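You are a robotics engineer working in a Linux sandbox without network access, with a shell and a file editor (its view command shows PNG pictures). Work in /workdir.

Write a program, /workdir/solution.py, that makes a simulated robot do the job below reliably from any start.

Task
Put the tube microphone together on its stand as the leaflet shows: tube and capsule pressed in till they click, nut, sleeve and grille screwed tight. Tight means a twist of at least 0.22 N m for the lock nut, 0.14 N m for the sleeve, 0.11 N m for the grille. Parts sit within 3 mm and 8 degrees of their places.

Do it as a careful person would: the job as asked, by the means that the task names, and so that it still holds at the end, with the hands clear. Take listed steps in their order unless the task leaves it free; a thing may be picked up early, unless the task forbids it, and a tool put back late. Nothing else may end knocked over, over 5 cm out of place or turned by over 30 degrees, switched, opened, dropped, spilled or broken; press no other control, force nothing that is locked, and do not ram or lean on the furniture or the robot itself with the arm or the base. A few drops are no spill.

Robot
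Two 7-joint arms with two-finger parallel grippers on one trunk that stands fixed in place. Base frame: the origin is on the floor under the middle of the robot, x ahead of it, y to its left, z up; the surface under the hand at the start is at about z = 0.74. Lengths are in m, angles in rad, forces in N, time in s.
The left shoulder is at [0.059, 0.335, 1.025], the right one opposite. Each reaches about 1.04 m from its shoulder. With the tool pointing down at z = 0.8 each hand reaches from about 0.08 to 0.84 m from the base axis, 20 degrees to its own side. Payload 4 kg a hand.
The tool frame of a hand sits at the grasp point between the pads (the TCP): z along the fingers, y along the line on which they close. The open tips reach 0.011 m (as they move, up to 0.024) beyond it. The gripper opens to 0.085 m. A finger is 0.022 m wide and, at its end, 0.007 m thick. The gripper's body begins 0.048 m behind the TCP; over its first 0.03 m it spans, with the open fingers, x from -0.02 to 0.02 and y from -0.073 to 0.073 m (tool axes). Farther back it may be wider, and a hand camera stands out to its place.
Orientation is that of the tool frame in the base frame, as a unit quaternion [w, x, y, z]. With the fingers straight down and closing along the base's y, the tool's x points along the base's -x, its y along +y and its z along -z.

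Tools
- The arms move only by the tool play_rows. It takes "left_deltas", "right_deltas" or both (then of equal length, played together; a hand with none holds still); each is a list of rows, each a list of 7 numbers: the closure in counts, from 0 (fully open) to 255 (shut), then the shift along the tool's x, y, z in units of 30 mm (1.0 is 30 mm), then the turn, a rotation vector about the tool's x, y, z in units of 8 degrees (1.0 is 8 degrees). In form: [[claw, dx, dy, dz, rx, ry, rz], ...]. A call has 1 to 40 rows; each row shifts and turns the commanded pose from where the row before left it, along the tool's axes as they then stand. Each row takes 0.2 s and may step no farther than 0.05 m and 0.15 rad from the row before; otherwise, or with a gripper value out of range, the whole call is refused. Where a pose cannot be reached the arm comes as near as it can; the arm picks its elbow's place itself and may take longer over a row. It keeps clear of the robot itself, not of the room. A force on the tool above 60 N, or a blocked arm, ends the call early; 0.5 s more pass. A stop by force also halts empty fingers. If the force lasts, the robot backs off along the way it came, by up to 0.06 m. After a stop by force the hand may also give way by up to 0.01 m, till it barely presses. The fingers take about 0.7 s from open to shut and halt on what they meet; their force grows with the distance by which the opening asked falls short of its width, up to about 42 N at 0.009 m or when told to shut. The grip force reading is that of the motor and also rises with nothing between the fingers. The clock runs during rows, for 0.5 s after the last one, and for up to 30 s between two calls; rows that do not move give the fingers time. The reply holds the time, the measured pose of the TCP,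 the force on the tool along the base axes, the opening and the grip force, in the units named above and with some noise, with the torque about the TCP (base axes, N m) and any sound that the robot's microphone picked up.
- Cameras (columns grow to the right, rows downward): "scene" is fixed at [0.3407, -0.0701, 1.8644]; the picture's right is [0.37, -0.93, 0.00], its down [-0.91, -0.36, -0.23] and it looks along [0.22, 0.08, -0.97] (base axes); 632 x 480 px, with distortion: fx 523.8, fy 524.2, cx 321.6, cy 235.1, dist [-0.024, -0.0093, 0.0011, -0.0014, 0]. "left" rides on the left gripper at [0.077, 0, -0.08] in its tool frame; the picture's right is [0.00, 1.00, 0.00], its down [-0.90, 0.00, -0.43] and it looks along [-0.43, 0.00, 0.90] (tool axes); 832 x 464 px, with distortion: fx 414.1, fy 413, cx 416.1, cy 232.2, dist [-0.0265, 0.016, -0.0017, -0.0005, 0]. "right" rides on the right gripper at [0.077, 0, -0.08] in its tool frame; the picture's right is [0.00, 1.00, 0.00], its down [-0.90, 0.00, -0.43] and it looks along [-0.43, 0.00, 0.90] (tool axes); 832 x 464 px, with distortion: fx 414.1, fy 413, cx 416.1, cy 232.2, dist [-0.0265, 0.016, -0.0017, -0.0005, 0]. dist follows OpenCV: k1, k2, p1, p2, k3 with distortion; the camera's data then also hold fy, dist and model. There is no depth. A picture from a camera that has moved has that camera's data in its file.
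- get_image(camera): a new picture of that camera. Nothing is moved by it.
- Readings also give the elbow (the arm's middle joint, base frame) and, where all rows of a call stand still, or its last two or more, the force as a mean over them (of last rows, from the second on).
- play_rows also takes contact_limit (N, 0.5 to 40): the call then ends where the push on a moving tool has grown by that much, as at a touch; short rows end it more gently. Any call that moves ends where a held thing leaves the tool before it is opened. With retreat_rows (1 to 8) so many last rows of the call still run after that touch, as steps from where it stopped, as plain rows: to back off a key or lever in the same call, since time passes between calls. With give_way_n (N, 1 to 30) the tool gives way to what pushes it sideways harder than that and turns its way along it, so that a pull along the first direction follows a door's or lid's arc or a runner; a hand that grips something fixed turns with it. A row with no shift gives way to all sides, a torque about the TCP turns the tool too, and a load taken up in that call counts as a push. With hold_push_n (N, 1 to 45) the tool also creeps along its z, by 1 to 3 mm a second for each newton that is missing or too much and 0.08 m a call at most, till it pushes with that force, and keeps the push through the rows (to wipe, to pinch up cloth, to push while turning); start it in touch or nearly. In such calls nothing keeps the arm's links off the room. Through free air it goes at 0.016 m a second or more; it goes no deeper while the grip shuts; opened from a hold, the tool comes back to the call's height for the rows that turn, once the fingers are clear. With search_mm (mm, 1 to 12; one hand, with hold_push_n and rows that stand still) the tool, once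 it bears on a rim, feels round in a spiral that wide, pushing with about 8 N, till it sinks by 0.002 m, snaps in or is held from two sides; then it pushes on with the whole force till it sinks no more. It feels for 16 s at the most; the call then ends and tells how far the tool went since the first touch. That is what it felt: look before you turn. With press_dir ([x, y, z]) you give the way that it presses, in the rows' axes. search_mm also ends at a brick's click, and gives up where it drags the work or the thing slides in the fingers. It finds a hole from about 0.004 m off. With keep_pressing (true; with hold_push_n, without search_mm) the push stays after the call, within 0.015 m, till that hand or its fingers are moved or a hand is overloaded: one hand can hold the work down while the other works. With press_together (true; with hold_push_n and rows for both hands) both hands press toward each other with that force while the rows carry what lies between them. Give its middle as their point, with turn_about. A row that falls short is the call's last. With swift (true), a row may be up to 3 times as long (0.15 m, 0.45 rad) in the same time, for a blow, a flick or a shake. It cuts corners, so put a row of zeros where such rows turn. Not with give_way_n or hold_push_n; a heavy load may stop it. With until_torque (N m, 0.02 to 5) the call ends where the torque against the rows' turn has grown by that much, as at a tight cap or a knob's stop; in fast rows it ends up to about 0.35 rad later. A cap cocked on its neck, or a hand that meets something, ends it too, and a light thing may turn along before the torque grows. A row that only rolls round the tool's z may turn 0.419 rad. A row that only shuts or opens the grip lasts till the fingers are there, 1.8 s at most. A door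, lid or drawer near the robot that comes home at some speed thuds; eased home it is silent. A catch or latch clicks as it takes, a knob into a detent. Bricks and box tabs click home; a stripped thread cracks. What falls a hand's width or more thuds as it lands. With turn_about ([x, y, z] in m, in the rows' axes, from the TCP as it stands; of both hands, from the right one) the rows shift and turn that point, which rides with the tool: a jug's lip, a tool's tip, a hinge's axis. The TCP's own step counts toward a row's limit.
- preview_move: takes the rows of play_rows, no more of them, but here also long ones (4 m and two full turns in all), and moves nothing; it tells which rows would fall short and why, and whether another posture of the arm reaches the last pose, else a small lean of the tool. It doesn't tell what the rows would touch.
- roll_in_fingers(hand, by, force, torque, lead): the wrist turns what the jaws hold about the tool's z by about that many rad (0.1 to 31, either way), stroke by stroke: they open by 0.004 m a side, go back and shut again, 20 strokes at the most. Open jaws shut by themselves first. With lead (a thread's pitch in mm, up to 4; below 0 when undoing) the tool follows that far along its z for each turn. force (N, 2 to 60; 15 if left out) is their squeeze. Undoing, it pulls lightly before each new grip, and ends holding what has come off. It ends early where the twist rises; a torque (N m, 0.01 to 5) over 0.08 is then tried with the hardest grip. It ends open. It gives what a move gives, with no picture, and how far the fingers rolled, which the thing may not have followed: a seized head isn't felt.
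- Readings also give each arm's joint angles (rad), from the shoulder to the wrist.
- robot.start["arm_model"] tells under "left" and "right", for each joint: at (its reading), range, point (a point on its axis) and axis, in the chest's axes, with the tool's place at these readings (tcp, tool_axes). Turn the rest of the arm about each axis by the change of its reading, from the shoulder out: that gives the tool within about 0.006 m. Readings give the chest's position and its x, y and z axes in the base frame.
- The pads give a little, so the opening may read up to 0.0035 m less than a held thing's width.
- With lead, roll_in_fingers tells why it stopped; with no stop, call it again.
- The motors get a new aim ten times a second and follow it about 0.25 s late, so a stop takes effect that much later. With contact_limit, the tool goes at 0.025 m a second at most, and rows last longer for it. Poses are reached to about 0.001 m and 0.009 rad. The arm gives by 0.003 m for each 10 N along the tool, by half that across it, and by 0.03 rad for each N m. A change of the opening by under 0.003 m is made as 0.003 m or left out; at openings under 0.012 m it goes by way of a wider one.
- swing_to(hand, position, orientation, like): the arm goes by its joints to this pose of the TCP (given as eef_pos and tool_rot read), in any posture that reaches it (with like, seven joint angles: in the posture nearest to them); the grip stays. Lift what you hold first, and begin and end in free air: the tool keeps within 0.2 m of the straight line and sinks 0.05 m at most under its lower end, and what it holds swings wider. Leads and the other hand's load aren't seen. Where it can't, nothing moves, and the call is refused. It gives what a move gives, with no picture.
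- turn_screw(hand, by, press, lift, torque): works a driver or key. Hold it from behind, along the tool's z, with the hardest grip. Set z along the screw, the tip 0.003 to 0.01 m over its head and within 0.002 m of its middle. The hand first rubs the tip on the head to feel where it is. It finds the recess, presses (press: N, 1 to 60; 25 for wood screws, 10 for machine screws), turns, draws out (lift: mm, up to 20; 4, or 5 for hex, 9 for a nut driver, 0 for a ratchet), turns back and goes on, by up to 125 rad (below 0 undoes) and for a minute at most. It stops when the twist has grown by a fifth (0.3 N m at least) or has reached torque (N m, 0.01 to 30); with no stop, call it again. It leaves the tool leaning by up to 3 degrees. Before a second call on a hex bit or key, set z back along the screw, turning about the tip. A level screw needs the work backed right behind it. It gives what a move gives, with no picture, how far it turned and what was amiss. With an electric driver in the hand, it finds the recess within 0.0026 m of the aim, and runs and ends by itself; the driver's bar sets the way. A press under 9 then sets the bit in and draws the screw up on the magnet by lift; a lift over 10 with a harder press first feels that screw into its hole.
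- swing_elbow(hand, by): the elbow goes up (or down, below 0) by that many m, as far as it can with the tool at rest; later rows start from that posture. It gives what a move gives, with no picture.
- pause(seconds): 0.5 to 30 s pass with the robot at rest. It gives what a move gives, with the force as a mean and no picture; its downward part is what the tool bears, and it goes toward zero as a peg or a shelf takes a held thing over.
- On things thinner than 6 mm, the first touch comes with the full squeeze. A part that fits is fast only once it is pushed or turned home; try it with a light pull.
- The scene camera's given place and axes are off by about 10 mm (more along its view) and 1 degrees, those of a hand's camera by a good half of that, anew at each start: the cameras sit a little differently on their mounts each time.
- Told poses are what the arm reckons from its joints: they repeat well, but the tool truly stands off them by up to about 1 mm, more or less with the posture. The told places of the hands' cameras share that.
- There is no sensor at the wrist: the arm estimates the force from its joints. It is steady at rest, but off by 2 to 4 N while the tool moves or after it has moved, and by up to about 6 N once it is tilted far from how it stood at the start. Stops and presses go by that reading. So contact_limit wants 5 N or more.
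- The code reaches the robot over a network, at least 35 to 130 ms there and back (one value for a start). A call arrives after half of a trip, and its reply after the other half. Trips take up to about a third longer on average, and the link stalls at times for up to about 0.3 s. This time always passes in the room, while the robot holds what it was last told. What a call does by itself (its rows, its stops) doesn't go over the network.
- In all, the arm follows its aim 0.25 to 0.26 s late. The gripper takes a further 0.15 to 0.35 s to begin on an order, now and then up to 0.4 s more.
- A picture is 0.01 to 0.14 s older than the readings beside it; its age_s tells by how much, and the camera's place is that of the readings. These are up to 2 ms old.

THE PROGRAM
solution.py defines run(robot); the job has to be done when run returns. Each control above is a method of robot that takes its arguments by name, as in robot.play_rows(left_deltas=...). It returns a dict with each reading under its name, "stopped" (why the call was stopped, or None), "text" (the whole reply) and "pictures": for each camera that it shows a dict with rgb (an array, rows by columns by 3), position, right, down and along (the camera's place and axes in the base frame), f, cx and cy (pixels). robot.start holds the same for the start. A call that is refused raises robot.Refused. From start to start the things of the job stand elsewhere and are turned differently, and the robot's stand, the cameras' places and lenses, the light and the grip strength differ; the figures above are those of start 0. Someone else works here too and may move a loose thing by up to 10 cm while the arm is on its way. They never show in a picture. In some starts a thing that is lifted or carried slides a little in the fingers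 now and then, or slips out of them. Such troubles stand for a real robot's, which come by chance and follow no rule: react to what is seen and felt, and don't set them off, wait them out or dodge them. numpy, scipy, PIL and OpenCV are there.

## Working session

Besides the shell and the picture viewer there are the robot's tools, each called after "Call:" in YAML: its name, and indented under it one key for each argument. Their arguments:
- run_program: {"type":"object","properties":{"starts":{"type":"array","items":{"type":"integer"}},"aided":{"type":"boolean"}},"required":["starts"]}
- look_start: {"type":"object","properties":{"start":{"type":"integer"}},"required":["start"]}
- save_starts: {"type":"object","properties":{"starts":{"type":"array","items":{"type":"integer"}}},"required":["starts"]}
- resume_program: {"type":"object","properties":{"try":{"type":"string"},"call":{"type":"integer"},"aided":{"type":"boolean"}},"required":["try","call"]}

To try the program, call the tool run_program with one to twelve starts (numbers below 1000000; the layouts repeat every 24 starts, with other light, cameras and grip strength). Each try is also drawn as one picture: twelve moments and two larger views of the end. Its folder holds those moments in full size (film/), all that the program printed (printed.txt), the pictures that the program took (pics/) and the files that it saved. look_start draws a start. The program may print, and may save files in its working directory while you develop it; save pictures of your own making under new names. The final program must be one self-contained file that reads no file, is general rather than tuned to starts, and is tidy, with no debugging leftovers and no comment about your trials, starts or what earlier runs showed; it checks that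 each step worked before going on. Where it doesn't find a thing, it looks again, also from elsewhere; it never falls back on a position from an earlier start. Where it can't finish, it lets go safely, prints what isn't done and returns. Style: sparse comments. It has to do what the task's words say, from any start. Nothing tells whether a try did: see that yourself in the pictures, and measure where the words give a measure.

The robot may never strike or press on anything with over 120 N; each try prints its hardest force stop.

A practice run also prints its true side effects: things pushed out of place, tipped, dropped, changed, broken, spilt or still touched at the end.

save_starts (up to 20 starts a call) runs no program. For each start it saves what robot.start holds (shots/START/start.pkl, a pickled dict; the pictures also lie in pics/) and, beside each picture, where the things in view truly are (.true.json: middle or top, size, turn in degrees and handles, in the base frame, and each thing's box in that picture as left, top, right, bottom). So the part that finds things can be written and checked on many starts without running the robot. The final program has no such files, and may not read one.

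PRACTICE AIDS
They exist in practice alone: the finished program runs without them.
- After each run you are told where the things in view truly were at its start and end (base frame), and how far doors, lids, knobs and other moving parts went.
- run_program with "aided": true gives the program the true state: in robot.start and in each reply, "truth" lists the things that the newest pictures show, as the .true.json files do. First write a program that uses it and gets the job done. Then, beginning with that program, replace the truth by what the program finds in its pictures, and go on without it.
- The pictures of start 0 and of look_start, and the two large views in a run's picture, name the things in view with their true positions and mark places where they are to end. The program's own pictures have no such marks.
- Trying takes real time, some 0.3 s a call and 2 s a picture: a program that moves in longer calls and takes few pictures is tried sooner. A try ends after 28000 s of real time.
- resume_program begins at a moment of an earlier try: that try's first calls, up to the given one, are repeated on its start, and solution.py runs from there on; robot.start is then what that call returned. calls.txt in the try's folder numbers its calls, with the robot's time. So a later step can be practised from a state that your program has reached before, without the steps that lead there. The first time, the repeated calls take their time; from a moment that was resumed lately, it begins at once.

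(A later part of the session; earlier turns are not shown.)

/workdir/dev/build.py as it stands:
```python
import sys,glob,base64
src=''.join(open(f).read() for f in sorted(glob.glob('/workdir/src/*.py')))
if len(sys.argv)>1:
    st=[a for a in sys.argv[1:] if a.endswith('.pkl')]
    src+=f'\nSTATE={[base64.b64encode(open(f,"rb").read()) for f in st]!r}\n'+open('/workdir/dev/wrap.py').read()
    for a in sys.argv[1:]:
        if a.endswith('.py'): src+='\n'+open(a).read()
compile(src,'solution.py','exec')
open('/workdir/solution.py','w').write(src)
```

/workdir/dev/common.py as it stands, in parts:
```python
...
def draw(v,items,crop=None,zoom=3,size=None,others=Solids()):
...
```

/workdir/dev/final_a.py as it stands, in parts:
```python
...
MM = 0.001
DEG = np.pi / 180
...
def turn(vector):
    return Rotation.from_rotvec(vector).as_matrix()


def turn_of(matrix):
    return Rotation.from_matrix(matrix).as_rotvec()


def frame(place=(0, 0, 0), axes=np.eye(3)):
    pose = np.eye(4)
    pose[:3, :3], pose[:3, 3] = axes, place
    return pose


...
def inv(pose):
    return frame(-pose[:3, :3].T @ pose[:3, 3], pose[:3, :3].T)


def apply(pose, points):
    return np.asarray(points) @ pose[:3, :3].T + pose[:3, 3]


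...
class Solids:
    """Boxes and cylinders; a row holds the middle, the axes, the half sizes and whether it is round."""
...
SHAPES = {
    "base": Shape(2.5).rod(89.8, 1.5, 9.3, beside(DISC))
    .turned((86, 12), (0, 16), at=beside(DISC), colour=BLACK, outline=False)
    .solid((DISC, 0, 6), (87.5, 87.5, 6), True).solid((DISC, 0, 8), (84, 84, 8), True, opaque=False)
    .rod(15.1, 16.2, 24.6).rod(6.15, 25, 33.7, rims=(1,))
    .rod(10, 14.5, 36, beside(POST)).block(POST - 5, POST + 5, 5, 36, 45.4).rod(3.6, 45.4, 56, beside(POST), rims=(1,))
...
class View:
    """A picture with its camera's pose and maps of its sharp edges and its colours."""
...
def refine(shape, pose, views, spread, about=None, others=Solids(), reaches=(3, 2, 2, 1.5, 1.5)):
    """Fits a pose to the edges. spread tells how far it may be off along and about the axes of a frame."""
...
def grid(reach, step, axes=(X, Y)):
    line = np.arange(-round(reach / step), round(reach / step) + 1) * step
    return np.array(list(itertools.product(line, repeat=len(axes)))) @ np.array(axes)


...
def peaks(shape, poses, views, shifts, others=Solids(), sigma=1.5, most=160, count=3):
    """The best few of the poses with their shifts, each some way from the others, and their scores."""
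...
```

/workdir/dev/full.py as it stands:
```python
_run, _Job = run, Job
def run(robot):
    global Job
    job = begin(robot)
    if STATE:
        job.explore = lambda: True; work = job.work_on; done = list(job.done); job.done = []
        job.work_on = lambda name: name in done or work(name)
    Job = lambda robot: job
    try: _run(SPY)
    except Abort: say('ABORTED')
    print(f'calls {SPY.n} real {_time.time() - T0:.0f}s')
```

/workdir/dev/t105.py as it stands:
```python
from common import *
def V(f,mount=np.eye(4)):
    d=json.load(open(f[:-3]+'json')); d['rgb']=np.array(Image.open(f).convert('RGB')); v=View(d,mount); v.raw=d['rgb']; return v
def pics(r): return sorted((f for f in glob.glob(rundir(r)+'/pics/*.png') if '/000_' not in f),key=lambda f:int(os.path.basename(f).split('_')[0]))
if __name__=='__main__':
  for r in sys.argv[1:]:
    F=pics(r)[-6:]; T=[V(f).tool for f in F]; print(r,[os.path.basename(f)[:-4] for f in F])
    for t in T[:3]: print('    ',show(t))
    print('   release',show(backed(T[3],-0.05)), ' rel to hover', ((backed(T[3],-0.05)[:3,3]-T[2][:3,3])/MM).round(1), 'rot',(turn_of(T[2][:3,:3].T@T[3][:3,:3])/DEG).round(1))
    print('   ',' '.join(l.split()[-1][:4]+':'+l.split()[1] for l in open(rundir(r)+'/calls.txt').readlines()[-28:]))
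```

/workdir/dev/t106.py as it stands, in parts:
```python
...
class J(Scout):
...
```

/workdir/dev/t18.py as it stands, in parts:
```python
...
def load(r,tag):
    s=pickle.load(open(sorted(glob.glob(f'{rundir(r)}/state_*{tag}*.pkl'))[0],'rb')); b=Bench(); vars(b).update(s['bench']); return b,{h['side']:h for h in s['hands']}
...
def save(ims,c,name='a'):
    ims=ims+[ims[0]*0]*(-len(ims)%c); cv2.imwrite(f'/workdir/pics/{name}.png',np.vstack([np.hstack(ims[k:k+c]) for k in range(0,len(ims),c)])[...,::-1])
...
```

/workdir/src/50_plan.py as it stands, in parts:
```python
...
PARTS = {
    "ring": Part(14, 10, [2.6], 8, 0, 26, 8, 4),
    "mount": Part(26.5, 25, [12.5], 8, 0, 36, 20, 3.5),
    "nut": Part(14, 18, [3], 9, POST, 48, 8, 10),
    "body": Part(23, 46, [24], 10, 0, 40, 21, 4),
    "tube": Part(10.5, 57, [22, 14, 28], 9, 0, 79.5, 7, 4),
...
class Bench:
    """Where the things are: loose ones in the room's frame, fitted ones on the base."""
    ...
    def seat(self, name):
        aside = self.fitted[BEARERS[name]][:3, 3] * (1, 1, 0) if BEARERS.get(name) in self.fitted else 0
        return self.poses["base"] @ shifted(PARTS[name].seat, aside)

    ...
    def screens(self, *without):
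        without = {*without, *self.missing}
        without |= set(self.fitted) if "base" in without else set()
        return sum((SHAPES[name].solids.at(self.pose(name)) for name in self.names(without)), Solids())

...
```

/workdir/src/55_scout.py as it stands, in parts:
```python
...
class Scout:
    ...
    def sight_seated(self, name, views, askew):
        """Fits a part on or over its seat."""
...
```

```bash
cd /workdir; sed -n 100,196p src/20_shapes.py; cat src/35_find.py
```

```text
        return self.solid(((x0 + x1) / 2, 0, (z0 + z1) / 2), ((x1 - x0) / 2, y, (z1 - z0) / 2), at=at)

    def star(self, outer, inner, half):
        """Cords that zigzag between six outer and six inner points, each given as (r, z)."""
        corners = [turn(Z * k * 30 * DEG) @ np.insert((inner, outer)[k % 2], 1, 0) for k in range(13)]
        for a, b in zip(corners, corners[1:]):
            aside = unit(np.cross(Z, b - a)) * half
            self.line(a + aside, b + aside).line(a - aside, b - aside)
        return self

    def bend(self, r, z, radius, first, last, at=np.eye(4), colour=None, step=9):
        """A rounded rim: an arc about (r, z), swept round the axis."""
        angle = np.linspace(first, last, round((last - first) / step) + 1) * DEG
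        count = max(24, round(2 * np.pi * (r + radius) / self.step))
        out = self._round(count)
        for k, a in enumerate(angle):
            normal = (out * np.cos(a) + Z * np.sin(a)) @ turn(Z * k * 2.4)
            self._add("skin", (out * r + Z * z) @ turn(Z * k * 2.4) + normal * radius, normal, at)
        profile = np.c_[r + radius * np.cos(angle), z + radius * np.sin(angle)][::5]
        return self.turned(*profile, at=at, colour=colour, outline=False)


def beside(x):
    return frame((x * MM, 0, 0))


BLACK, GREY, BRASS, TEAL, RED, WOOD, PALE, MIRROR, BARE = range(9)
POST, SOCKET, DISC = 65, -61, 13
SCREEN = frame((0, 0, 0.1657), turn(Y * 90 * DEG))
BOARD = spin(Y, -63 * DEG)
DRAWING = BOARD @ frame((0.046, -0.154, 0))
CUP = (Shape().rod(26.8, 0, 25.2, colour=BLACK).circle(25.2, 25.2).face(26, 0, 25.2, BLACK).face(0, 26, 0, BLACK)
       .bend(41.8, 2.7, 2.8, -180, 180, colour=BLACK))
EYE = (Shape().block(POST - 12.7, POST + 12.7, 12.8, 0, 11.5, colour=BLACK).rectangle(POST - 5.9, POST + 5.9, 5.9, 11.5)
       .rectangle(POST - 5.9, POST + 5.9, 5.9, 0).block(41, POST - 12.7, 6.7, 0, 11.5).star((42.1, 5.4), (27.9, 12.1), 1.13))
GAUZE = (Shape(3).bend(42.9, 0, 4.1, -180, 180, step=6).face(40, 0, 1, BLACK).face(0, 40, -1, BLACK)
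         .solid((0, 0, 0), (44, 44, 1), True))
STEM = Shape(3).block(-3, 3, 6.1, 0, 41).rod(6.2, 41, 120, colour=BLACK, rims=(0,))
SHOULDER = Shape(0.6).circle(6.2, 41).solid((0, 0, 80), (6.2, 6.2, 39), True)
NUT_HOLE = Shape(0.8).circle(4.3, 0)
# Of the parts that are not round: the round piece, its place and its greatest slant, and the rest.
PIECES = {"mount": (CUP, np.eye(4), 60, EYE), "filter": (GAUZE, SCREEN, 90, STEM)}

SHAPES = {
    "base": Shape(2.5).rod(89.8, 1.5, 9.3, beside(DISC))
    .turned((86, 12), (0, 16), at=beside(DISC), colour=BLACK, outline=False)
    .solid((DISC, 0, 6), (87.5, 87.5, 6), True).solid((DISC, 0, 8), (84, 84, 8), True, opaque=False)
    .rod(15.1, 16.2, 24.6).rod(6.15, 25, 33.7, rims=(1,))
    .rod(10, 14.5, 36, beside(POST)).block(POST - 5, POST + 5, 5, 36, 45.4).rod(3.6, 45.4, 56, beside(POST), rims=(1,))
    .block(SOCKET - 7.7, SOCKET + 7.7, 11.7, 15.3, 39).rectangle(SOCKET - 3.6, SOCKET + 3.6, 6.7, 39),
    "ring": Shape(1.5).rod(14.35, 0.4, 8.9, colour=RED).circle(7.4, 9.8).circle(7.4, 0.2)
    .face(14, 7.4, 10, RED).face(7.4, 14, 0, RED).solid((0, 0, 5), (13, 13, 5), True),
    "mount": Shape().join(CUP, np.eye(4)).join(EYE, np.eye(4)).solid((0, 0, 4.5), (45, 45, 4.5), True, opaque=False),
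    "nut": Shape(1.5).rod(13.9, 0.5, 16, colour=MIRROR, rims=(0,)).circle(13.05, 17.7).circle(4.3, 0)
    .face(12, 0, 17.7, MIRROR).face(5, 13, 0, MIRROR).solid((0, 0, 16.5), (13, 13, 1.2), True),
    "body": Shape().rod(23.05, 1.55, 29.45).rod(23.05, 29.45, 33.1, colour=BLACK, rims=(1,))
    .rod(23.05, 33.1, 35.55, rims=(1,)).rod(19.6, 37.2, 43.5, colour=BRASS).circle(18.15, 45.5)
    .circle(6.85, 45.5).face(18, 7, 46, BRASS).face(0, 21, 0, MIRROR).solid((0, 0, 22.7), (17.5, 17.5, 22.7), True),
    "tube": Shape(1.2, 0.55).rod(5.2, 0, 14, rims=(), opaque=False).rod(10.45, 9, 43.2, rims=(0,), opaque=False)
    .rod(6.05, 14.6, 38.6, colour=GREY, rims=()).rod(8.9, 14.15, 15.1, rims=()).rod(8.9, 38.15, 39.1, rims=())
    .circle(8.9, 14.65).circle(8.9, 38.6).turned((10, 44.8), (7.9, 51.7), colour=GREY).circle(10, 44.8).circle(7.9, 51.7)
    .solid((0, 0, 45.8), (9.4, 9.4, 1), True).solid((0, 0, 48.2), (7.9, 7.9, 3.5), True)
    .solid((0, 0, 51), (7, 7, 6), True, opaque=False),
    "sleeve": Shape().rod(22.95, 0.1, 76.95, colour=TEAL).circle(20.3, 0).rod(19.8, 78.2, 84.2, colour=BRASS, rims=(0,))
    .circle(18.2, 86).circle(4.85, 86).face(18, 5, 86, BRASS).face(0, 19, 0, BLACK)
    .solid((0, 0, 82), (17.5, 17.5, 4), True),
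    "capsule": Shape(1.2).rod(3.7, 0.5, 6, rims=(0,)).rod(11.95, 7.95, 19.65, colour=BRASS)
    .rod(11.95, 19.65, 22.4, rims=(1,)).rod(11.95, 22.4, 27.6, colour=BRASS, rims=(1,)).circle(10.9, 29).circle(9.77, 29)
    .face(4, 11, 6, BRASS).face(11, 0, 29, BRASS).solid((0, 0, 17.5), (10.6, 10.6, 11.5), True),
    "grille": Shape().rod(23, 0.1, 12.2).circle(20.3, 0.1).rod(22.7, 12.2, 39.7, colour=GREY, rims=())
    .bend(4.5, 39.7, 18.2, 0, 90, colour=GREY).face(0, 19, 0, BLACK).solid((0, 0, 46), (17, 17, 7), True)
    .solid((0, 0, 50), (14, 14, 8), True, opaque=False),
    "filter": Shape(3).join(STEM, np.eye(4)).join(GAUZE, SCREEN).solid((0, 0, 0), (47, 47, 4), True, SCREEN, opaque=False),
    "holder": Shape(4).block(-175, 35, 35, 0, 24, colour=WOOD).circle(6.8, 24, beside(-148))
    .circle(4.7, 24, beside(-85)),
    "leaflet": Shape(8).block(0, 297, 210, -4, 0, BOARD, PALE).solid((148.5, 0, -86), (148.5, 210, 86), at=BOARD)
    .rectangle(96, 185, 202, 0, BOARD).rectangle(7, 274, 101, 0, BOARD).line((7, 0, 0), (274, 0, 0), at=BOARD)
    .stripe((-10, -210, 0), (-10, 210, 0), Z, BARE).stripe((-30, -210, 0), (-30, 210, 0), Z, BARE)
    .stripe((-50, -210, 0), (-50, 210, 0), Z, BARE).circle(35, 0, DRAWING).face(34, 2, 0, BLACK, DRAWING),
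}


def fingertip(width):
    """How far the tips reach beyond the TCP at an opening."""
    return 0.05715 * np.sqrt(1 - ((width / 2 - 0.005) / 0.05715) ** 2) - 0.0322


def pads(width):
    """The finger pads in the tool frame."""
    shape, tip = Shape(1.5), fingertip(width) / MM
    for side in (1, -1):
        inner, outer, root = side * (width / MM / 2 + 0.3), side * (width / MM / 2 + 6.7), tip - 37.5
        shape.line((11, outer, tip - 16), (11, outer, tip - 5)).line((11, inner, root), (11, outer, root))
        shape.line((-11, inner, root + 3), (-11, inner, tip - 5)).line((-6, inner, tip), (6, inner, tip))
        shape.stripe((11, (inner + outer) / 2, root), (11, (inner + outer) / 2, tip - 5), X, BLACK)
    return shape



# ---------------------------------------------------------------- finding things on the table

TABLE_TOP = np.array([0.6, 0.1, TABLE]), 1.0  # a level top that things may lie on: its middle and its radius
PERCHED = 0.05, 2 * MM  # how far the tilt and the height of a thing that is not flat on the table may be off


def table_points(step, height):
    x, y = np.meshgrid(np.arange(0.27, 1.0, step), np.arange(-0.47, 0.68, step), indexing="ij")
    return np.stack([x, y, np.full_like(x, height)], -1).reshape(-1, 3)


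def blobs(colour, radius, height, views, screens, hulls=Solids(), top=TABLE_TOP, count=8):
    """The free places on a top where the views agree best on a patch of a colour."""
    step, (middle, reach) = float(np.clip(radius / 3, 0.004, 0.012)), top
    points = table_points(step, middle[2] + height)
    found = [view.looks_like(colour, points) for view in views]
    live = np.flatnonzero((np.max(found, 0) > 0.3) & (norm(points - middle) < reach))
    live = live[hulls.distance(points[live]) > 0]
    total, seen = np.zeros(len(points)), np.full(len(points), 0.3)
    for view, values in zip(views, found):
        eye = view.pose[:3, 3]
        behind = eye + (points[live] - eye) * (eye[2] - middle[2] - 4 * MM) / (eye[2] - middle[2] - height)
        keep = live[view.visible(behind, Solids(), screens, 5 * MM)]
        total[keep] += values[keep]
        seen[keep] += 1
    evidence = blur(((total / seen) ** 2).reshape(len(np.unique(points[:, 0])), -1), 0.6 * radius / step).ravel()
    places = []
    while len(places) < count and evidence.max() > 0.02:
        places.append(points[evidence.argmax()])
        evidence[norm(points - places[-1]) < 1.5 * radius + 0.01] = 0
    return places


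def colour_scores(view, shape, pose, shifts, others, most=120):
    """For each shift of the pose, how many of the shape's visible spots have their colour; and their count."""
    eye = apply(inv(pose), view.pose[:3, 3])
    sight, normal = unit(eye - shape.spots[:, :3]), shape.spots[:, 3:6]
    shows_ceiling = (2 * dot(sight, normal)[:, None] * normal - sight) @ pose[2, :3] > 0.5
    spots = shape.spots[(dot(sight, normal) > 0.25) & (shows_ceiling | (shape.spots[:, 6] != MIRROR))]
    pick, share = sample(len(spots), most)
    spots = spots[pick]
    points = apply(pose, spots[:, :3])
    keep = view.visible(points, shape.solids.at(pose), others)
    total = np.zeros(len(shifts))
    for colour in np.unique(spots[keep, 6]):
        found = view.looks_like(int(colour), points[keep][spots[keep, 6] == colour] + shifts[:, None])
        shows_hand = colour == MIRROR and norm(eye) < 0.215
        total += np.maximum(found, 0.8 * shows_hand).sum(1)
    return total * share, len(keep) * share


def colour_match(shape, pose, views, others, shifts=np.zeros((1, 3))):
    sums, counts = zip(*(colour_scores(view, shape, pose, shifts, others) for view in views))
    return (sum(sums) + 1) / (sum(counts) + 4)


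def absent(shape, pose, views, others):
    """Whether the views have a thing's place in plain sight, without its colours."""
    sums, counts = zip(*(colour_scores(view, shape, pose, np.zeros((1, 3)), others) for view in views))
    return sum(counts) > 20 and sum(sums)[0] < 0.3 * sum(counts)


def extent(shape):
    """The middle of a shape and how far it reaches from there."""
    middle = (shape.points.min(0) + shape.points.max(0)) / 2
    return middle, norm(shape.points - middle).max()


def yaws(pose, point, reach, step):
    return turned_about(pose, point, grid(reach, step, [[1.0]])[:, 0]) if reach else [pose]


class Sighting:
    """A pose of a thing, and how well the edges and the colours in the pictures agree with it."""

    def __init__(self, pose, support, colour):
        self.pose, self.support, self.colour, self.score = pose, support, colour, support * colour
        self.credible, self.sure = self.score > 0.07, self.score > 0.13

    def doubted(self, share):
        return Sighting(self.pose, share * self.support, self.colour)


UNSEEN = Sighting(None, 0, 0)


def best_of(sightings):
    return max(sightings, key=lambda sighting: sighting.score)


def settle(shape, pose, views, others, swing, reach=5 * MM, tilt=1e-4, rise=2e-4, count=3):
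    """Fits a thing that rests near a pose."""
    (middle, size), sightings = extent(shape), []
    spread = (0.004, 0.004, rise, tilt, tilt, 0.08 if swing else 1e-4)
    poses = yaws(pose, apply(pose, middle), swing, min(4 * MM / size, 7 * DEG))
    for pose, _ in peaks(shape, poses, views, grid(reach, max(reach / 8, MM)), others, max(reach / (4 * MM), 1.5), count=count):
        pose, support = refine(shape, pose, views, spread, frame(apply(pose, middle)), others, (4, 3, 2, 1.5, 1.5))
        sightings.append(Sighting(pose, support, colour_match(shape, pose, views, others)[0]))
    return best_of(sightings)


def slanted(name, place, views, others, propped):
    """Fits a part that rests at any slant about over a place, on the table or propped on something."""
    shape, (core, at, most, rest) = SHAPES[name], PIECES.get(name, (SHAPES[name], np.eye(4), 165, None))
    middle, poses, sightings = extent(core)[0], [], [UNSEEN]
    place = np.r_[place[:2], TABLE]
    views = [view for view in views if view.inside(view.pixels(place), -40)] or views
    for tilt in np.arange(15, most + 1, 15) * DEG:
        tipped = spin(Y, tilt) @ frame(-middle)
        poses += turned_about(shifted(tipped, place - Z * apply(tipped, core.points)[:, 2].min()), place, ROUND)
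    shifts = np.vstack([grid(0.024, 0.004) + Z * rise * MM for rise in ((0, 8, 16, 24) if propped else (0,))])
    spread = (3e-3, 3e-3, 3e-3, 0.1, 0.1, 0.1)
    for pose, _ in peaks(core, poses, views, shifts, others, 4, count=8):
        pose = refine(core, pose, views, spread, frame(apply(pose, middle)), others, (7, 5, 4, 3))[0]
        if rest:
            turns = pose @ spins(np.arange(120) * 3 * DEG) @ inv(at)
            pose = seek(rest, turns, views, np.zeros((1, 3)), others + core.solids.at(pose), 3, 400)[0]
            leans = [pose @ at @ frame(axes=turn(lean)) @ inv(at) for lean in grid(15 * DEG, 3 * DEG)]
            pose = seek(shape, leans, views, grid(4 * MM, 2 * MM, (X, Y, Z)), others, 2)[0]
        pose, support = refine(shape, pose, views, spread, frame(apply(pose @ at, middle)), others, (4, 3, 2, 1.5, 1.5))
        if -6 * MM < apply(pose, shape.points)[:, 2].min() - TABLE < (0.04 if propped else 6 * MM):
            sightings.append(Sighting(pose, support, colour_match(shape, pose, views, others)[0]))
    return best_of(sightings).doubted(0.75)


def filter_guesses(pose, view, others, likely):
    """Poses of the held filter: its rim tells where the screen is, the stem's shoulder how it has swung about there."""
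    rolled, guesses = pose @ spins(grid(7, 0.5, [[DEG]])[:, 0]) @ SCREEN, []
    for screen, _ in peaks(GAUZE, rolled, [view], grid(12 * MM, 0.6 * MM, view.tool[:3, [0, 2]].T), others, 3, 300, 6):
        about = frame(screen[:3, 3], view.tool[:3, :3])
        swung = [about @ spin(Y, angle) @ inv(about) @ screen @ inv(SCREEN) for angle in grid(12, 0.3, [[DEG]])]
        edges = np.array([edge_scores(view, SHOULDER, guess, np.zeros((1, 3)), others, 1.5)[0][0] for guess in swung])
        guesses.append(swung[((3 + np.maximum(edges, 0)) * [*map(likely, swung)]).argmax()])
    return guesses


def tube_profiles(pose, view, along):
    """Along a lying tube: how light and how streaky its core is, and what lines run beside and across the core."""
    axis, across = pose[:3, 2], np.arange(-12, 12.1, 0.5)
    side = unit(np.cross(axis, view.pose[:3, 3] - pose[:3, 3]))
    points = pose[:3, 3] + (along[:, None, None] * axis + across[:, None] * side) * MM
    grey, core = np.log(lookup(view.rgb, view.pixels(points)) + 4).mean(2), abs(across) <= 5
    streaks = cv2.GaussianBlur(grey, (0, 0), sigmaX=0.5, sigmaY=3)
    streaks = abs(np.roll(streaks, 2, 1) + np.roll(streaks, -2, 1) - 2 * streaks)
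    lines = sum(abs(np.gradient(np.gradient(grey, axis=k), axis=k)) for k in (0, 1))
    bars = abs(np.gradient(cv2.GaussianBlur(grey, (0, 0), sigmaX=2, sigmaY=0.5), axis=0))
    return (np.percentile(grey[:, core], 30, axis=1), np.log(np.median(streaks[:, core], 1) + 0.004),
            np.log(lines[:, abs(abs(across) - 8.8) < 1.8].mean(1) + 1e-4),
            np.log(np.median(bars[:, abs(across) <= 8], 1) + 0.004))


def tube_way_round(pose, views):
    """The lying tube's pose, shifted and turned end for end so that pins, plate and dome are where the views have them."""
    middle, along = apply(pose, Z * 26 * MM), np.arange(-24, 76.1, 0.5)
    views = [view for view in views if abs(dot(unit(view.pose[:3, 3] - middle), pose[:3, 2])) < 0.5]
    if not views:
        return pose
    light, pins, glass, bars = np.mean([tube_profiles(pose, view, along) for view in views], 0)
    # Each cue is greater over the first stretch of the tube than over the second (mm from the ends of the pins).
    cues = ((light, (8, 13.5), (15.5, 21)), (light, (52.5, 56), (46, 51)), (0.5 * light, (1, 13), (46, 51)),
            (0.7 * pins, (1, 9), (-9, -2)), (0.7 * pins, (9, 13), (39.5, 43)),
            (0.8 * glass, (46, 52), (1, 7)), (0.7 * glass, (40, 52), (57, 64)),
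            (0.4 * bars, (13.5, 15.5), (17, 24)), (0.3 * bars, (37.5, 39.5), (29, 36)))

    def likeness(guess):
        way, shift = guess
        at = along[::way] - shift
        return sum(cue[(at >= a) & (at <= b)].mean() - cue[(at >= c) & (at <= d)].mean() for cue, (a, b), (c, d) in cues)

    way, shift = max(itertools.product((1, -1), np.arange(-11, 11.1, 0.5)), key=likeness)
    return turned_about(pose, middle, [np.pi * (way < 0)])[0] @ frame(Z * shift * MM)


def nut_way_round(pose, views):
    """The nut's pose, turned end for end if the views show its hole at the other end."""
    def holed(end):
        facing = [view for view in views if dot(unit(end[:3, 3] - view.pose[:3, 3]), end[:3, 2]) > 0.35
                  and len(view.outline(NUT_HOLE, end)[0]) > 8]
        return max((refine(NUT_HOLE, end, [view], (6e-4, 6e-4, 6e-4, 0, 0, 0))[1] for view in facing), default=0.06)

    return max(pose, pose @ PARTS["nut"].flipped, key=holed)


def hunt(shape, rest, turns, views, others, hulls, patch, top):
    """Looks all over a top for a thing in a rest pose, by the colour that it then shows from above."""
    (middle, size), play = extent(shape), () if top is TABLE_TOP else PERCHED
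    upper = shape.spots[shape.spots[:, 3:6] @ rest[2, :3] > 0.3]
    colour = np.bincount(upper[:, 6].astype(int)).argmax()
    height = min(apply(rest, upper[upper[:, 6] == colour, :3])[:, 2].mean(), 0.03 if size > 0.1 else 0.1)
    found, core = [UNSEEN], (shape.spots[::5, :3] + middle) / 2
    for place in blobs(colour, patch, height, views, others, hulls, top):
        near = [view for view in views if view.inside(view.pixels(place), -40)] or views
        centred, tried = shifted(rest, np.r_[place[:2] - apply(rest, middle)[:2], top[0][2]]), []
        for pose in turned_about(centred, place, ROUND if turns else [0]):
            for reach in (0.6 * size, 0.15 * size):
                shifts = grid(reach, reach / 4)
                match = colour_match(shape, pose, near, others, shifts)
                pose = shifted(pose, shifts[(match - 0.2 * norm(shifts)).argmax()])
            tried.append((match.max(), pose))
        best = max(match for match, _ in tried)
        if best < max(0.3, 0.7 * best_of(found).colour):
            continue
        step, scored = 0.02 * size + 0.5 * MM, []
        for match, pose in tried:
            if match > 0.8 * best:
                poses = yaws(pose, apply(pose, middle), 5 * DEG if turns and size > 0.05 else 0, 5 * DEG)
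                pose, score = seek(shape, poses, near, grid((12 if size > 0.2 else 6) * step, step), others, 1.5 + 10 * size)
                scored.append((score * match, pose))
        scored.sort(key=lambda row: -row[0])
        sightings = [settle(shape, pose, near, others, 7 * DEG * turns, 5 * MM, *play, count=1) for _, pose in scored[:3]]
        found += [sighting for sighting in sightings if hulls.distance(apply(sighting.pose, core)).min() > -2 * MM]
    return best_of(found).doubted(0.6 if play else 1)
```

```bash
cd /workdir; python3 dev/build.py dev/full.py >/dev/null; cat dev/common.py | head -40; cat > dev/t108.py <<'E'
from common import *
import time
from t106 import J
def load_cases():
    out=[]
    for r,bv,vs in pickle.load(open('/tmp/fcases.pkl','rb')):
        b=Bench(); vars(b).update(bv); j=J(); j.bench=b; V=[]
        for d in vs:
            T=d['told']; pic=dict(rgb=d['rgb'],position=T[:3,3],right=T[:3,0],down=T[:3,1],along=T[:3,2],f=d['focal'][0],fy=d['focal'][1],cx=d['centre'][0],cy=d['centre'][1],dist=d['lens'])
            bl=Solids(); vars(bl).update(d['blockers'])
            v=View(pic,d['mount'],bl,d['table']); v.raw=d['rgb']; V.append(v)
        yield r,j,V
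def fine(j,views):
    name='filter'; shape,screens,seat=SHAPES[name],j.bench.screens(name),j.bench.seat(name)
    shifts = np.arange(-3 * MM, min(PARTS[name].sinks, 0.03) + 6 * MM, 1.4 * MM)[:, None] * Z
    poses = [seat @ frame(axes=turn(lean + Z * roll * DEG)) for lean in grid(2.8 * DEG, 0.7 * DEG) for roll in (-3, 0, 3)]
    spread=(4e-4,4e-4,3e-3,0.02,0.02,0.04)
    fits=[refine(shape,pose,views,spread,None,screens,(6,4,3,2,1.5,1.5)) for pose,_ in peaks(shape,poses,views,shifts,screens,3,300,5)]
    return max(fits,key=lambda f:f[1])
def row(j,pose,s):
    off=inv(j.bench.seat('filter'))@pose
    return f"mid {(apply(off,PARTS['filter'].middle)[:2]/MM).round(1)!s:12} foot {(off[:3,3]/MM).round(1)!s:18} rot {(turn_of(off[:3,:3])/DEG).round(1)!s:18} {s:.2f}"
if __name__=='__main__':
  for r,j,V in load_cases():
    t=time.time(); s=j.sight_seated('filter',V,False); t1=time.time(); f=fine(j,V); t2=time.time()
    print(f'{r:14}',row(j,s.pose,s.support),'|',row(j,*f),f'{t1-t:.1f} {t2-t1:.1f}',flush=True)
E
cd dev; timeout 550 python3 t108.py
```

```text
import glob,pickle,sys,os,time,json
for _f in sorted(glob.glob('/workdir/src/*.py')): exec(compile(open(_f).read(),_f,'exec'))
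sys.path.insert(0,'/workdir/dev')
from mont import mont
np.set_printoptions(suppress=True,linewidth=200,precision=4)
def oldviews(d,h):
    x=np.load(d+'/he.npy'); out=[]
    for f in sorted(glob.glob(f'{d}/snap*{h}.pkl')):
        l,r=pickle.load(open(f,'rb')); v=View(r['pictures'][h],nudge(x)); v.reading=l; v.raw=r['pictures'][h]['rgb']; out.append(v)
    return out
def draw(v,items,crop=None,zoom=3,size=None,others=Solids()):
    im=(255*(np.clip(v.rgb,0,255)/255.)**0.6).astype(np.uint8)
    U=[v.outline(s,p,others)[1] for s,p in items]
    allu=np.vstack(U+[np.zeros((0,2))])
    if crop is None: 
        if len(allu)==0: allu=np.array([[0,0],v.size])
        c=(allu.min(0)+allu.max(0))/2; r=(allu.max(0)-allu.min(0)).max()/2*1.1+8; crop=(c[0]-r,c[1]-r,2*r,2*r)
    if size: zoom=size/crop[2]
    A=np.array([[zoom,0,-crop[0]*zoom],[0,zoom,-crop[1]*zoom]],float)
    im=cv2.warpAffine(im,A,(int(round(crop[2]*zoom)),int(round(crop[3]*zoom))),flags=cv2.INTER_CUBIC)
    for k,u in enumerate(U):
        for a in u: cv2.circle(im,tuple(int(t) for t in np.round((a-crop[:2])*zoom*16)),12,[(0,255,0),(255,0,255),(0,255,255),(255,255,0)][k%4],-1,cv2.LINE_AA,4)
    return im
def P(x,y,z,yaw=0): return frame((x,y,z),turn(Z*yaw*DEG))
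def lying(name,x,y,yaw,r,mid): return P(x,y,TABLE+r*MM,yaw)@spin(Y,90*DEG)@frame((0,0,-mid*MM))
from PIL import Image
def rundir(r): return glob.glob(f'/workdir/runs/{r}*')[0]
def runview(r,n,mount=np.eye(4),cam=None):
    f=glob.glob(f'{rundir(r)}/pics/{n:03d}_{cam or "*"}.png')[0]; d=json.load(open(f[:-3]+'json')); d['rgb']=np.array(Image.open(f).convert('RGB'))
    v=View(d,mount); v.tool=v.told@inv(CAMERA); v.raw=d['rgb']; return v
def state(r,tag): return pickle.load(open(glob.glob(f'{rundir(r)}/state_*{tag}.pkl')[-1],'rb'))
def show(p): return f'{(p[:3,3]/MM).round(2)} z={p[:3,2].round(3)} hx={heading(p[:3,0])/DEG:.1f}'
def runview(r,n,mount=np.eye(4),cam=None):
    d=rundir(r); calls=[int(l.split()[0][1:]) for l in open(d+'/log.txt') if l.startswith('#') and 'get_image' in l]
    F=sorted(f for f in glob.glob(d+'/pics/*.png') if not os.path.basename(f).startswith('000_')); F.sort(key=lambda f:int(os.path.basename(f).split('_')[0]))
    f=F[len(F)-len(calls)+calls.index(n)]; d=json.load(open(f[:-3]+'json')); d['rgb']=np.array(Image.open(f).convert('RGB'))
    v=View(d,mount); v.tool=v.told@inv(CAMERA); v.raw=d['rgb']; return v
035_start262   mid [ 0.1 -1.3]  foot [-0.  -0.2 -0.1]   rot [0.6 0.1 0.4]      0.40 | mid [ 0.1 -1.2]  foot [-0.  -0.1 -0.1]   rot [0.6 0.1 0.4]      0.39 3.0 3.0
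037_start336   mid [ 1.1 -1.6]  foot [0.5 0.1 0.1]      rot [0.9 0.3 0.8]      0.31 | mid [ 1.3 -1.7]  foot [ 0.7 -0.6 -0.1]   rot [0.6 0.3 0.7]      0.31 2.2 2.4
037_start355   mid [-1. -2.]    foot [ 0.5  0.2 -0.6]   rot [ 1.2 -0.8 -0.5]   0.43 | mid [-1.1 -2. ]  foot [ 0.4  0.2 -0.5]   rot [ 1.2 -0.8 -0.5]   0.44 2.4 2.6
038_start347   mid [1.5 2.8]    foot [-0.2  0.   1.1]   rot [-1.5  0.9 -0.3]   0.40 | mid [1.5 2.8]    foot [-0.3  0.   0.9]   rot [-1.5  1.  -0.3]   0.41 3.7 4.2
038_start357   mid [-0.7  0.5]  foot [ 0.3 -0.  -0.4]   rot [-0.3 -0.6 -0.2]   0.38 | mid [-0.7  0.4]  foot [ 0.1 -0.1  0. ]   rot [-0.3 -0.5 -0.1]   0.36 3.4 3.4
038_start402   mid [-0.2  0.6]  foot [-0.2 -0.1 -0. ]   rot [-0.3  0.   0. ]   0.33 | mid [-0.3  0.4]  foot [-0.2  0.1 -0.4]   rot [-0.2 -0.1  0.2]   0.32 3.1 3.1
038_start405   mid [-0.7  0.1]  foot [ 0.4 -0.  -0.3]   rot [-0.1 -0.6 -0.3]   0.43 | mid [-0.7  0.1]  foot [ 0.3 -0.1 -0.3]   rot [-0.1 -0.6 -0.3]   0.42 3.1 3.2
038_start410   mid [-2.3  0.9]  foot [0.2 0.1 0.8]      rot [-0.5 -1.4  0.2]   0.39 | mid [-2.3  0.8]  foot [0.2 0.2 0.8]      rot [-0.3 -1.3  0.2]   0.38 2.7 2.6
038_start413   mid [-0.2  0. ]  foot [-0.3  0.1  1.7]   rot [0.  0.1 0. ]      0.46 | mid [-0.2  0.1]  foot [-0.3  0.1  1.7]   rot [ 0.   0.1 -0. ]   0.45 3.3 3.3
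039_start412   mid [ 0.7 -0.9]  foot [ 0.5 -0.2 -0.5]   rot [0.4 0.1 0.1]      0.37 | mid [ 0.8 -1. ]  foot [ 0.6 -0.4 -0.5]   rot [0.3 0.1 0.1]      0.36 2.3 2.2
039_start415   mid [-0.5 -0.4]  foot [-0.3  0.1 -0.2]   rot [ 0.3 -0.1 -1.3]   0.28 | mid [-0.6 -0.6]  foot [0.1 0.  0.2]      rot [ 0.3 -0.3 -0.8]   0.38 3.4 3.8
039_start416   mid [ 0.1 -1.4]  foot [-0.2 -0.   2. ]   rot [ 0.8  0.2 -2. ]   0.41 | mid [ 0.1 -1.4]  foot [-0.2 -0.   2. ]   rot [ 0.8  0.2 -2. ]   0.41 4.3 4.8
039_start417   mid [-0.8 -0.1]  foot [ 0.1 -0.3  0.6]   rot [-0.1 -0.5 -0.9]   0.39 | mid [-0.8 -0.1]  foot [ 0.1 -0.4  0.7]   rot [-0.1 -0.5 -0.9]   0.40 3.5 3.5
039_start418   mid [0.  0.3]    foot [-0.1 -0.4 -0.6]   rot [-0.4  0.1  0.4]   0.30 | mid [-0.6  0. ]  foot [ 0.2 -0.3  0. ]   rot [-0.2 -0.4 -1.1]   0.26 4.0 3.6
040_start414   mid [ 0.1 -0.2]  foot [ 0.2 -0.1 -0.2]   rot [ 0.  -0.1 -0.1]   0.39 | mid [ 0.1 -0.2]  foot [ 0.3 -0.1 -0.2]   rot [ 0.  -0.1 -0.1]   0.39 3.0 2.8
040_start420   mid [ 1.2 -0.1]  foot [-0.2  0.  -0.9]   rot [ 0.1  0.8 -0.1]   0.40 | mid [ 1.2 -0.1]  foot [-0.4 -0.  -0.3]   rot [ 0.   0.8 -0.1]   0.40 3.1 3.2
040_start421   mid [-0.8  1.2]  foot [ 0.4 -0.   0. ]   rot [-0.7 -0.7  2.2]   0.24 | mid [-0.8  1.1]  foot [ 0.4  0.1 -0. ]   rot [-0.6 -0.7  2. ]   0.24 3.5 3.4
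040_start422   mid [ 1.  -0.1]  foot [ 0.1  0.2 -0.6]   rot [ 0.2  0.5 -0.7]   0.33 | mid [ 0.9 -0. ]  foot [ 0.4  0.3 -0.4]   rot [ 0.1  0.3 -0.2]   0.40 3.3 3.1
040_start423   mid [ 5.2 -2.6]  foot [-0.1 -0.  16.3]   rot [1.5 2.8 3.3]      0.04 | mid [ 5.  -2.6]  foot [-0.1 -0.  16.5]   rot [1.5 2.7 3.9]      0.04 3.4 3.2
040_start424   mid [-0.1  1.1]  foot [ 0.1 -0.1  0. ]   rot [-0.7 -0.1 -0.4]   0.40 | mid [-0.1  1.1]  foot [ 0.1 -0.1  0.1]   rot [-0.7 -0.1 -0.4]   0.40 3.0 3.2
041_start423   mid [-0.2  0.3]  foot [0.1 0.1 1.3]      rot [-0.1 -0.2  0.9]   0.34 | mid [-0.2  0.4]  foot [0.1 0.1 1.1]      rot [-0.1 -0.2  0.9]   0.34 3.3 3.5
041_start428   mid [-0.5 -0.1]  foot [-0.2  0.   1.1]   rot [ 0.1 -0.1  0.3]   0.36 | mid [-0.5 -0. ]  foot [-0.2  0.1  1.1]   rot [ 0.1 -0.1  0.3]   0.37 3.3 3.5
041_start429   mid [-0.5  0.6]  foot [0.1 0.  0.9]      rot [-0.3 -0.3 -0.2]   0.33 | mid [-0.4  0.6]  foot [0.2 0.2 0.8]      rot [-0.2 -0.3 -0.2]   0.34 3.0 3.0
041_start430   mid [0.5 0.2]    foot [ 0.2 -0.1 -0.3]   rot [-0.2  0.1  0.3]   0.41 | mid [0.5 0.2]    foot [ 0.2 -0.2 -0.3]   rot [-0.2  0.2  0.3]   0.42 2.7 2.9
041_start431   mid [0.2 0.6]    foot [ 0.4  0.2 -0.1]   rot [-0.2 -0.1  0.4]   0.39 | mid [0.2 0.5]    foot [0.6 0.1 0. ]      rot [-0.2 -0.2  0.5]   0.41 3.3 3.3
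041_start446   mid [1.2 0.2]    foot [ 0.4  0.1 -0.2]   rot [-0.1  0.4 -0.7]   0.36 | mid [1.3 0.4]    foot [ 0.7  0.4 -0.2]   rot [ 0.   0.3 -0.7]   0.39 2.2 2.2
042_start504   mid [-2.4  0.1]  foot [-0.4 -0.5  0.1]   rot [-0.3 -1.1 -0.5]   0.35 | mid [-2.5 -0. ]  foot [-0.7 -0.8  0.1]   rot [-0.4 -1.  -0.5]   0.37 2.6 2.6
042_start509   mid [ 0.1 -2. ]  foot [-0.1 -0.   0.7]   rot [1.1 0.1 0.4]      0.43 | mid [ 0.1 -2.1]  foot [-0.2 -0.1  0.6]   rot [1.1 0.1 0.6]      0.42 3.2 3.1
042_start514   mid [-0.5 -1.5]  foot [ 0.1 -0.1  0.7]   rot [ 0.8 -0.3 -0.4]   0.39 | mid [-0.5 -1.5]  foot [ 0.1 -0.1  0.8]   rot [ 0.7 -0.3 -0.4]   0.40 3.0 3.1
042_start519   mid [0.4 1.5]    foot [-0.1 -0.3  0.6]   rot [-0.9  0.3  0.2]   0.29 | mid [0.4 1.5]    foot [-0.1 -0.4  0.7]   rot [-1.   0.3  0.1]   0.28 2.9 2.9
042_start523   mid [-0.4 -0.3]  foot [-0.4 -0.5 -0.7]   rot [-0.1 -0.   0.7]   0.42 | mid [-0.4 -0.3]  foot [-0.3 -0.6 -0.6]   rot [-0.2 -0.1  0.7]   0.42 2.3 2.5
042_start512   mid [ 0.5 -2.8]  foot [-0.2  0.2 -0.1]   rot [ 1.6  0.4 -0.9]   0.43 | mid [ 0.5 -2.7]  foot [-0.2 -0.1 -0.2]   rot [ 1.4  0.3 -0.8]   0.43 2.8 3.1
042_start512   mid [-1.1 -0.1]  foot [ 0.7 -0.   0.8]   rot [-0.  -1.   3.6]   0.19 | mid [-0.4 -0.8]  foot [-0.4 -0.1  1.4]   rot [ 0.4  0.1 -1.1]   0.18 3.7 4.0
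```

```bash
cd /workdir; diff <(python3 dev/build.py >/dev/null; cat solution.py) dev/final_a.py; cat > dev/t109.py <<'E'
from t108 import *
from t18 import save
ims=[]
for k,(r,j,V) in enumerate(load_cases()):
    if k in (31,32):
        s=j.sight_seated('filter',V,False)
        for v in V: ims.append(draw(v,[(SHAPES['filter'],s.pose),(SHAPES['base'],j.bench.poses['base'])],crop=(100,0,632,464),zoom=1.4))
save(ims,2)
E
cd dev; python3 t109.py
```

```text
815,816c815
<         + Solids.one(frame((1.4, 0, 1)), (0.41, 2, 1))                 # the wall, at its nearest
<         + Solids.one(frame((1.4, 0, 1.6)), (0.46, 2, 0.51))            # the panels on it
---
>         + Solids.one(frame((1.4, 0, 1)), (0.32, 2, 1))                 # the wall
2198,2204d2196
<     def stand_upright(self, hand, tool):
<         """Turns the filter about its foot until the hand is straight over the socket again."""
<         foot = apply(hand.pose, hand.held[:3, 3])
<         lean = np.cross(hand.pose[:3, 3] - tool[:3, 3], Z) / (hand.pose[2, 3] - foot[2])
<         if norm(lean) > 0.4 * DEG:
<             hand.slide(frame(foot, turn(0.9 * lean)) @ frame(-foot) @ hand.pose, step=0.001, contact_limit=12)
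< 
2206,2208c2198,2202
<         """Pushes the filter upright into its socket; tells whether it went, and else draws it out."""
<         height = hand.pose[2, 3]
<         self.stand_upright(hand, tool)
---
>         """Stands the filter upright and pushes it into its socket; tells whether it went, and else draws it out."""
>         foot, height = hand.pose @ hand.held, hand.pose[2, 3]
>         lean = np.cross(hand.pose[:3, 3] - tool[:3, 3], Z) / (height - foot[2, 3])  # from going aside to find the socket
>         if norm(lean) > 0.5 * DEG:
>             hand.slide(frame(foot[:3, 3], turn(0.85 * lean)) @ frame(-foot[:3, 3]) @ hand.pose, step=0.001, contact_limit=12)
2211d2204
<             self.stand_upright(hand, tool)
```

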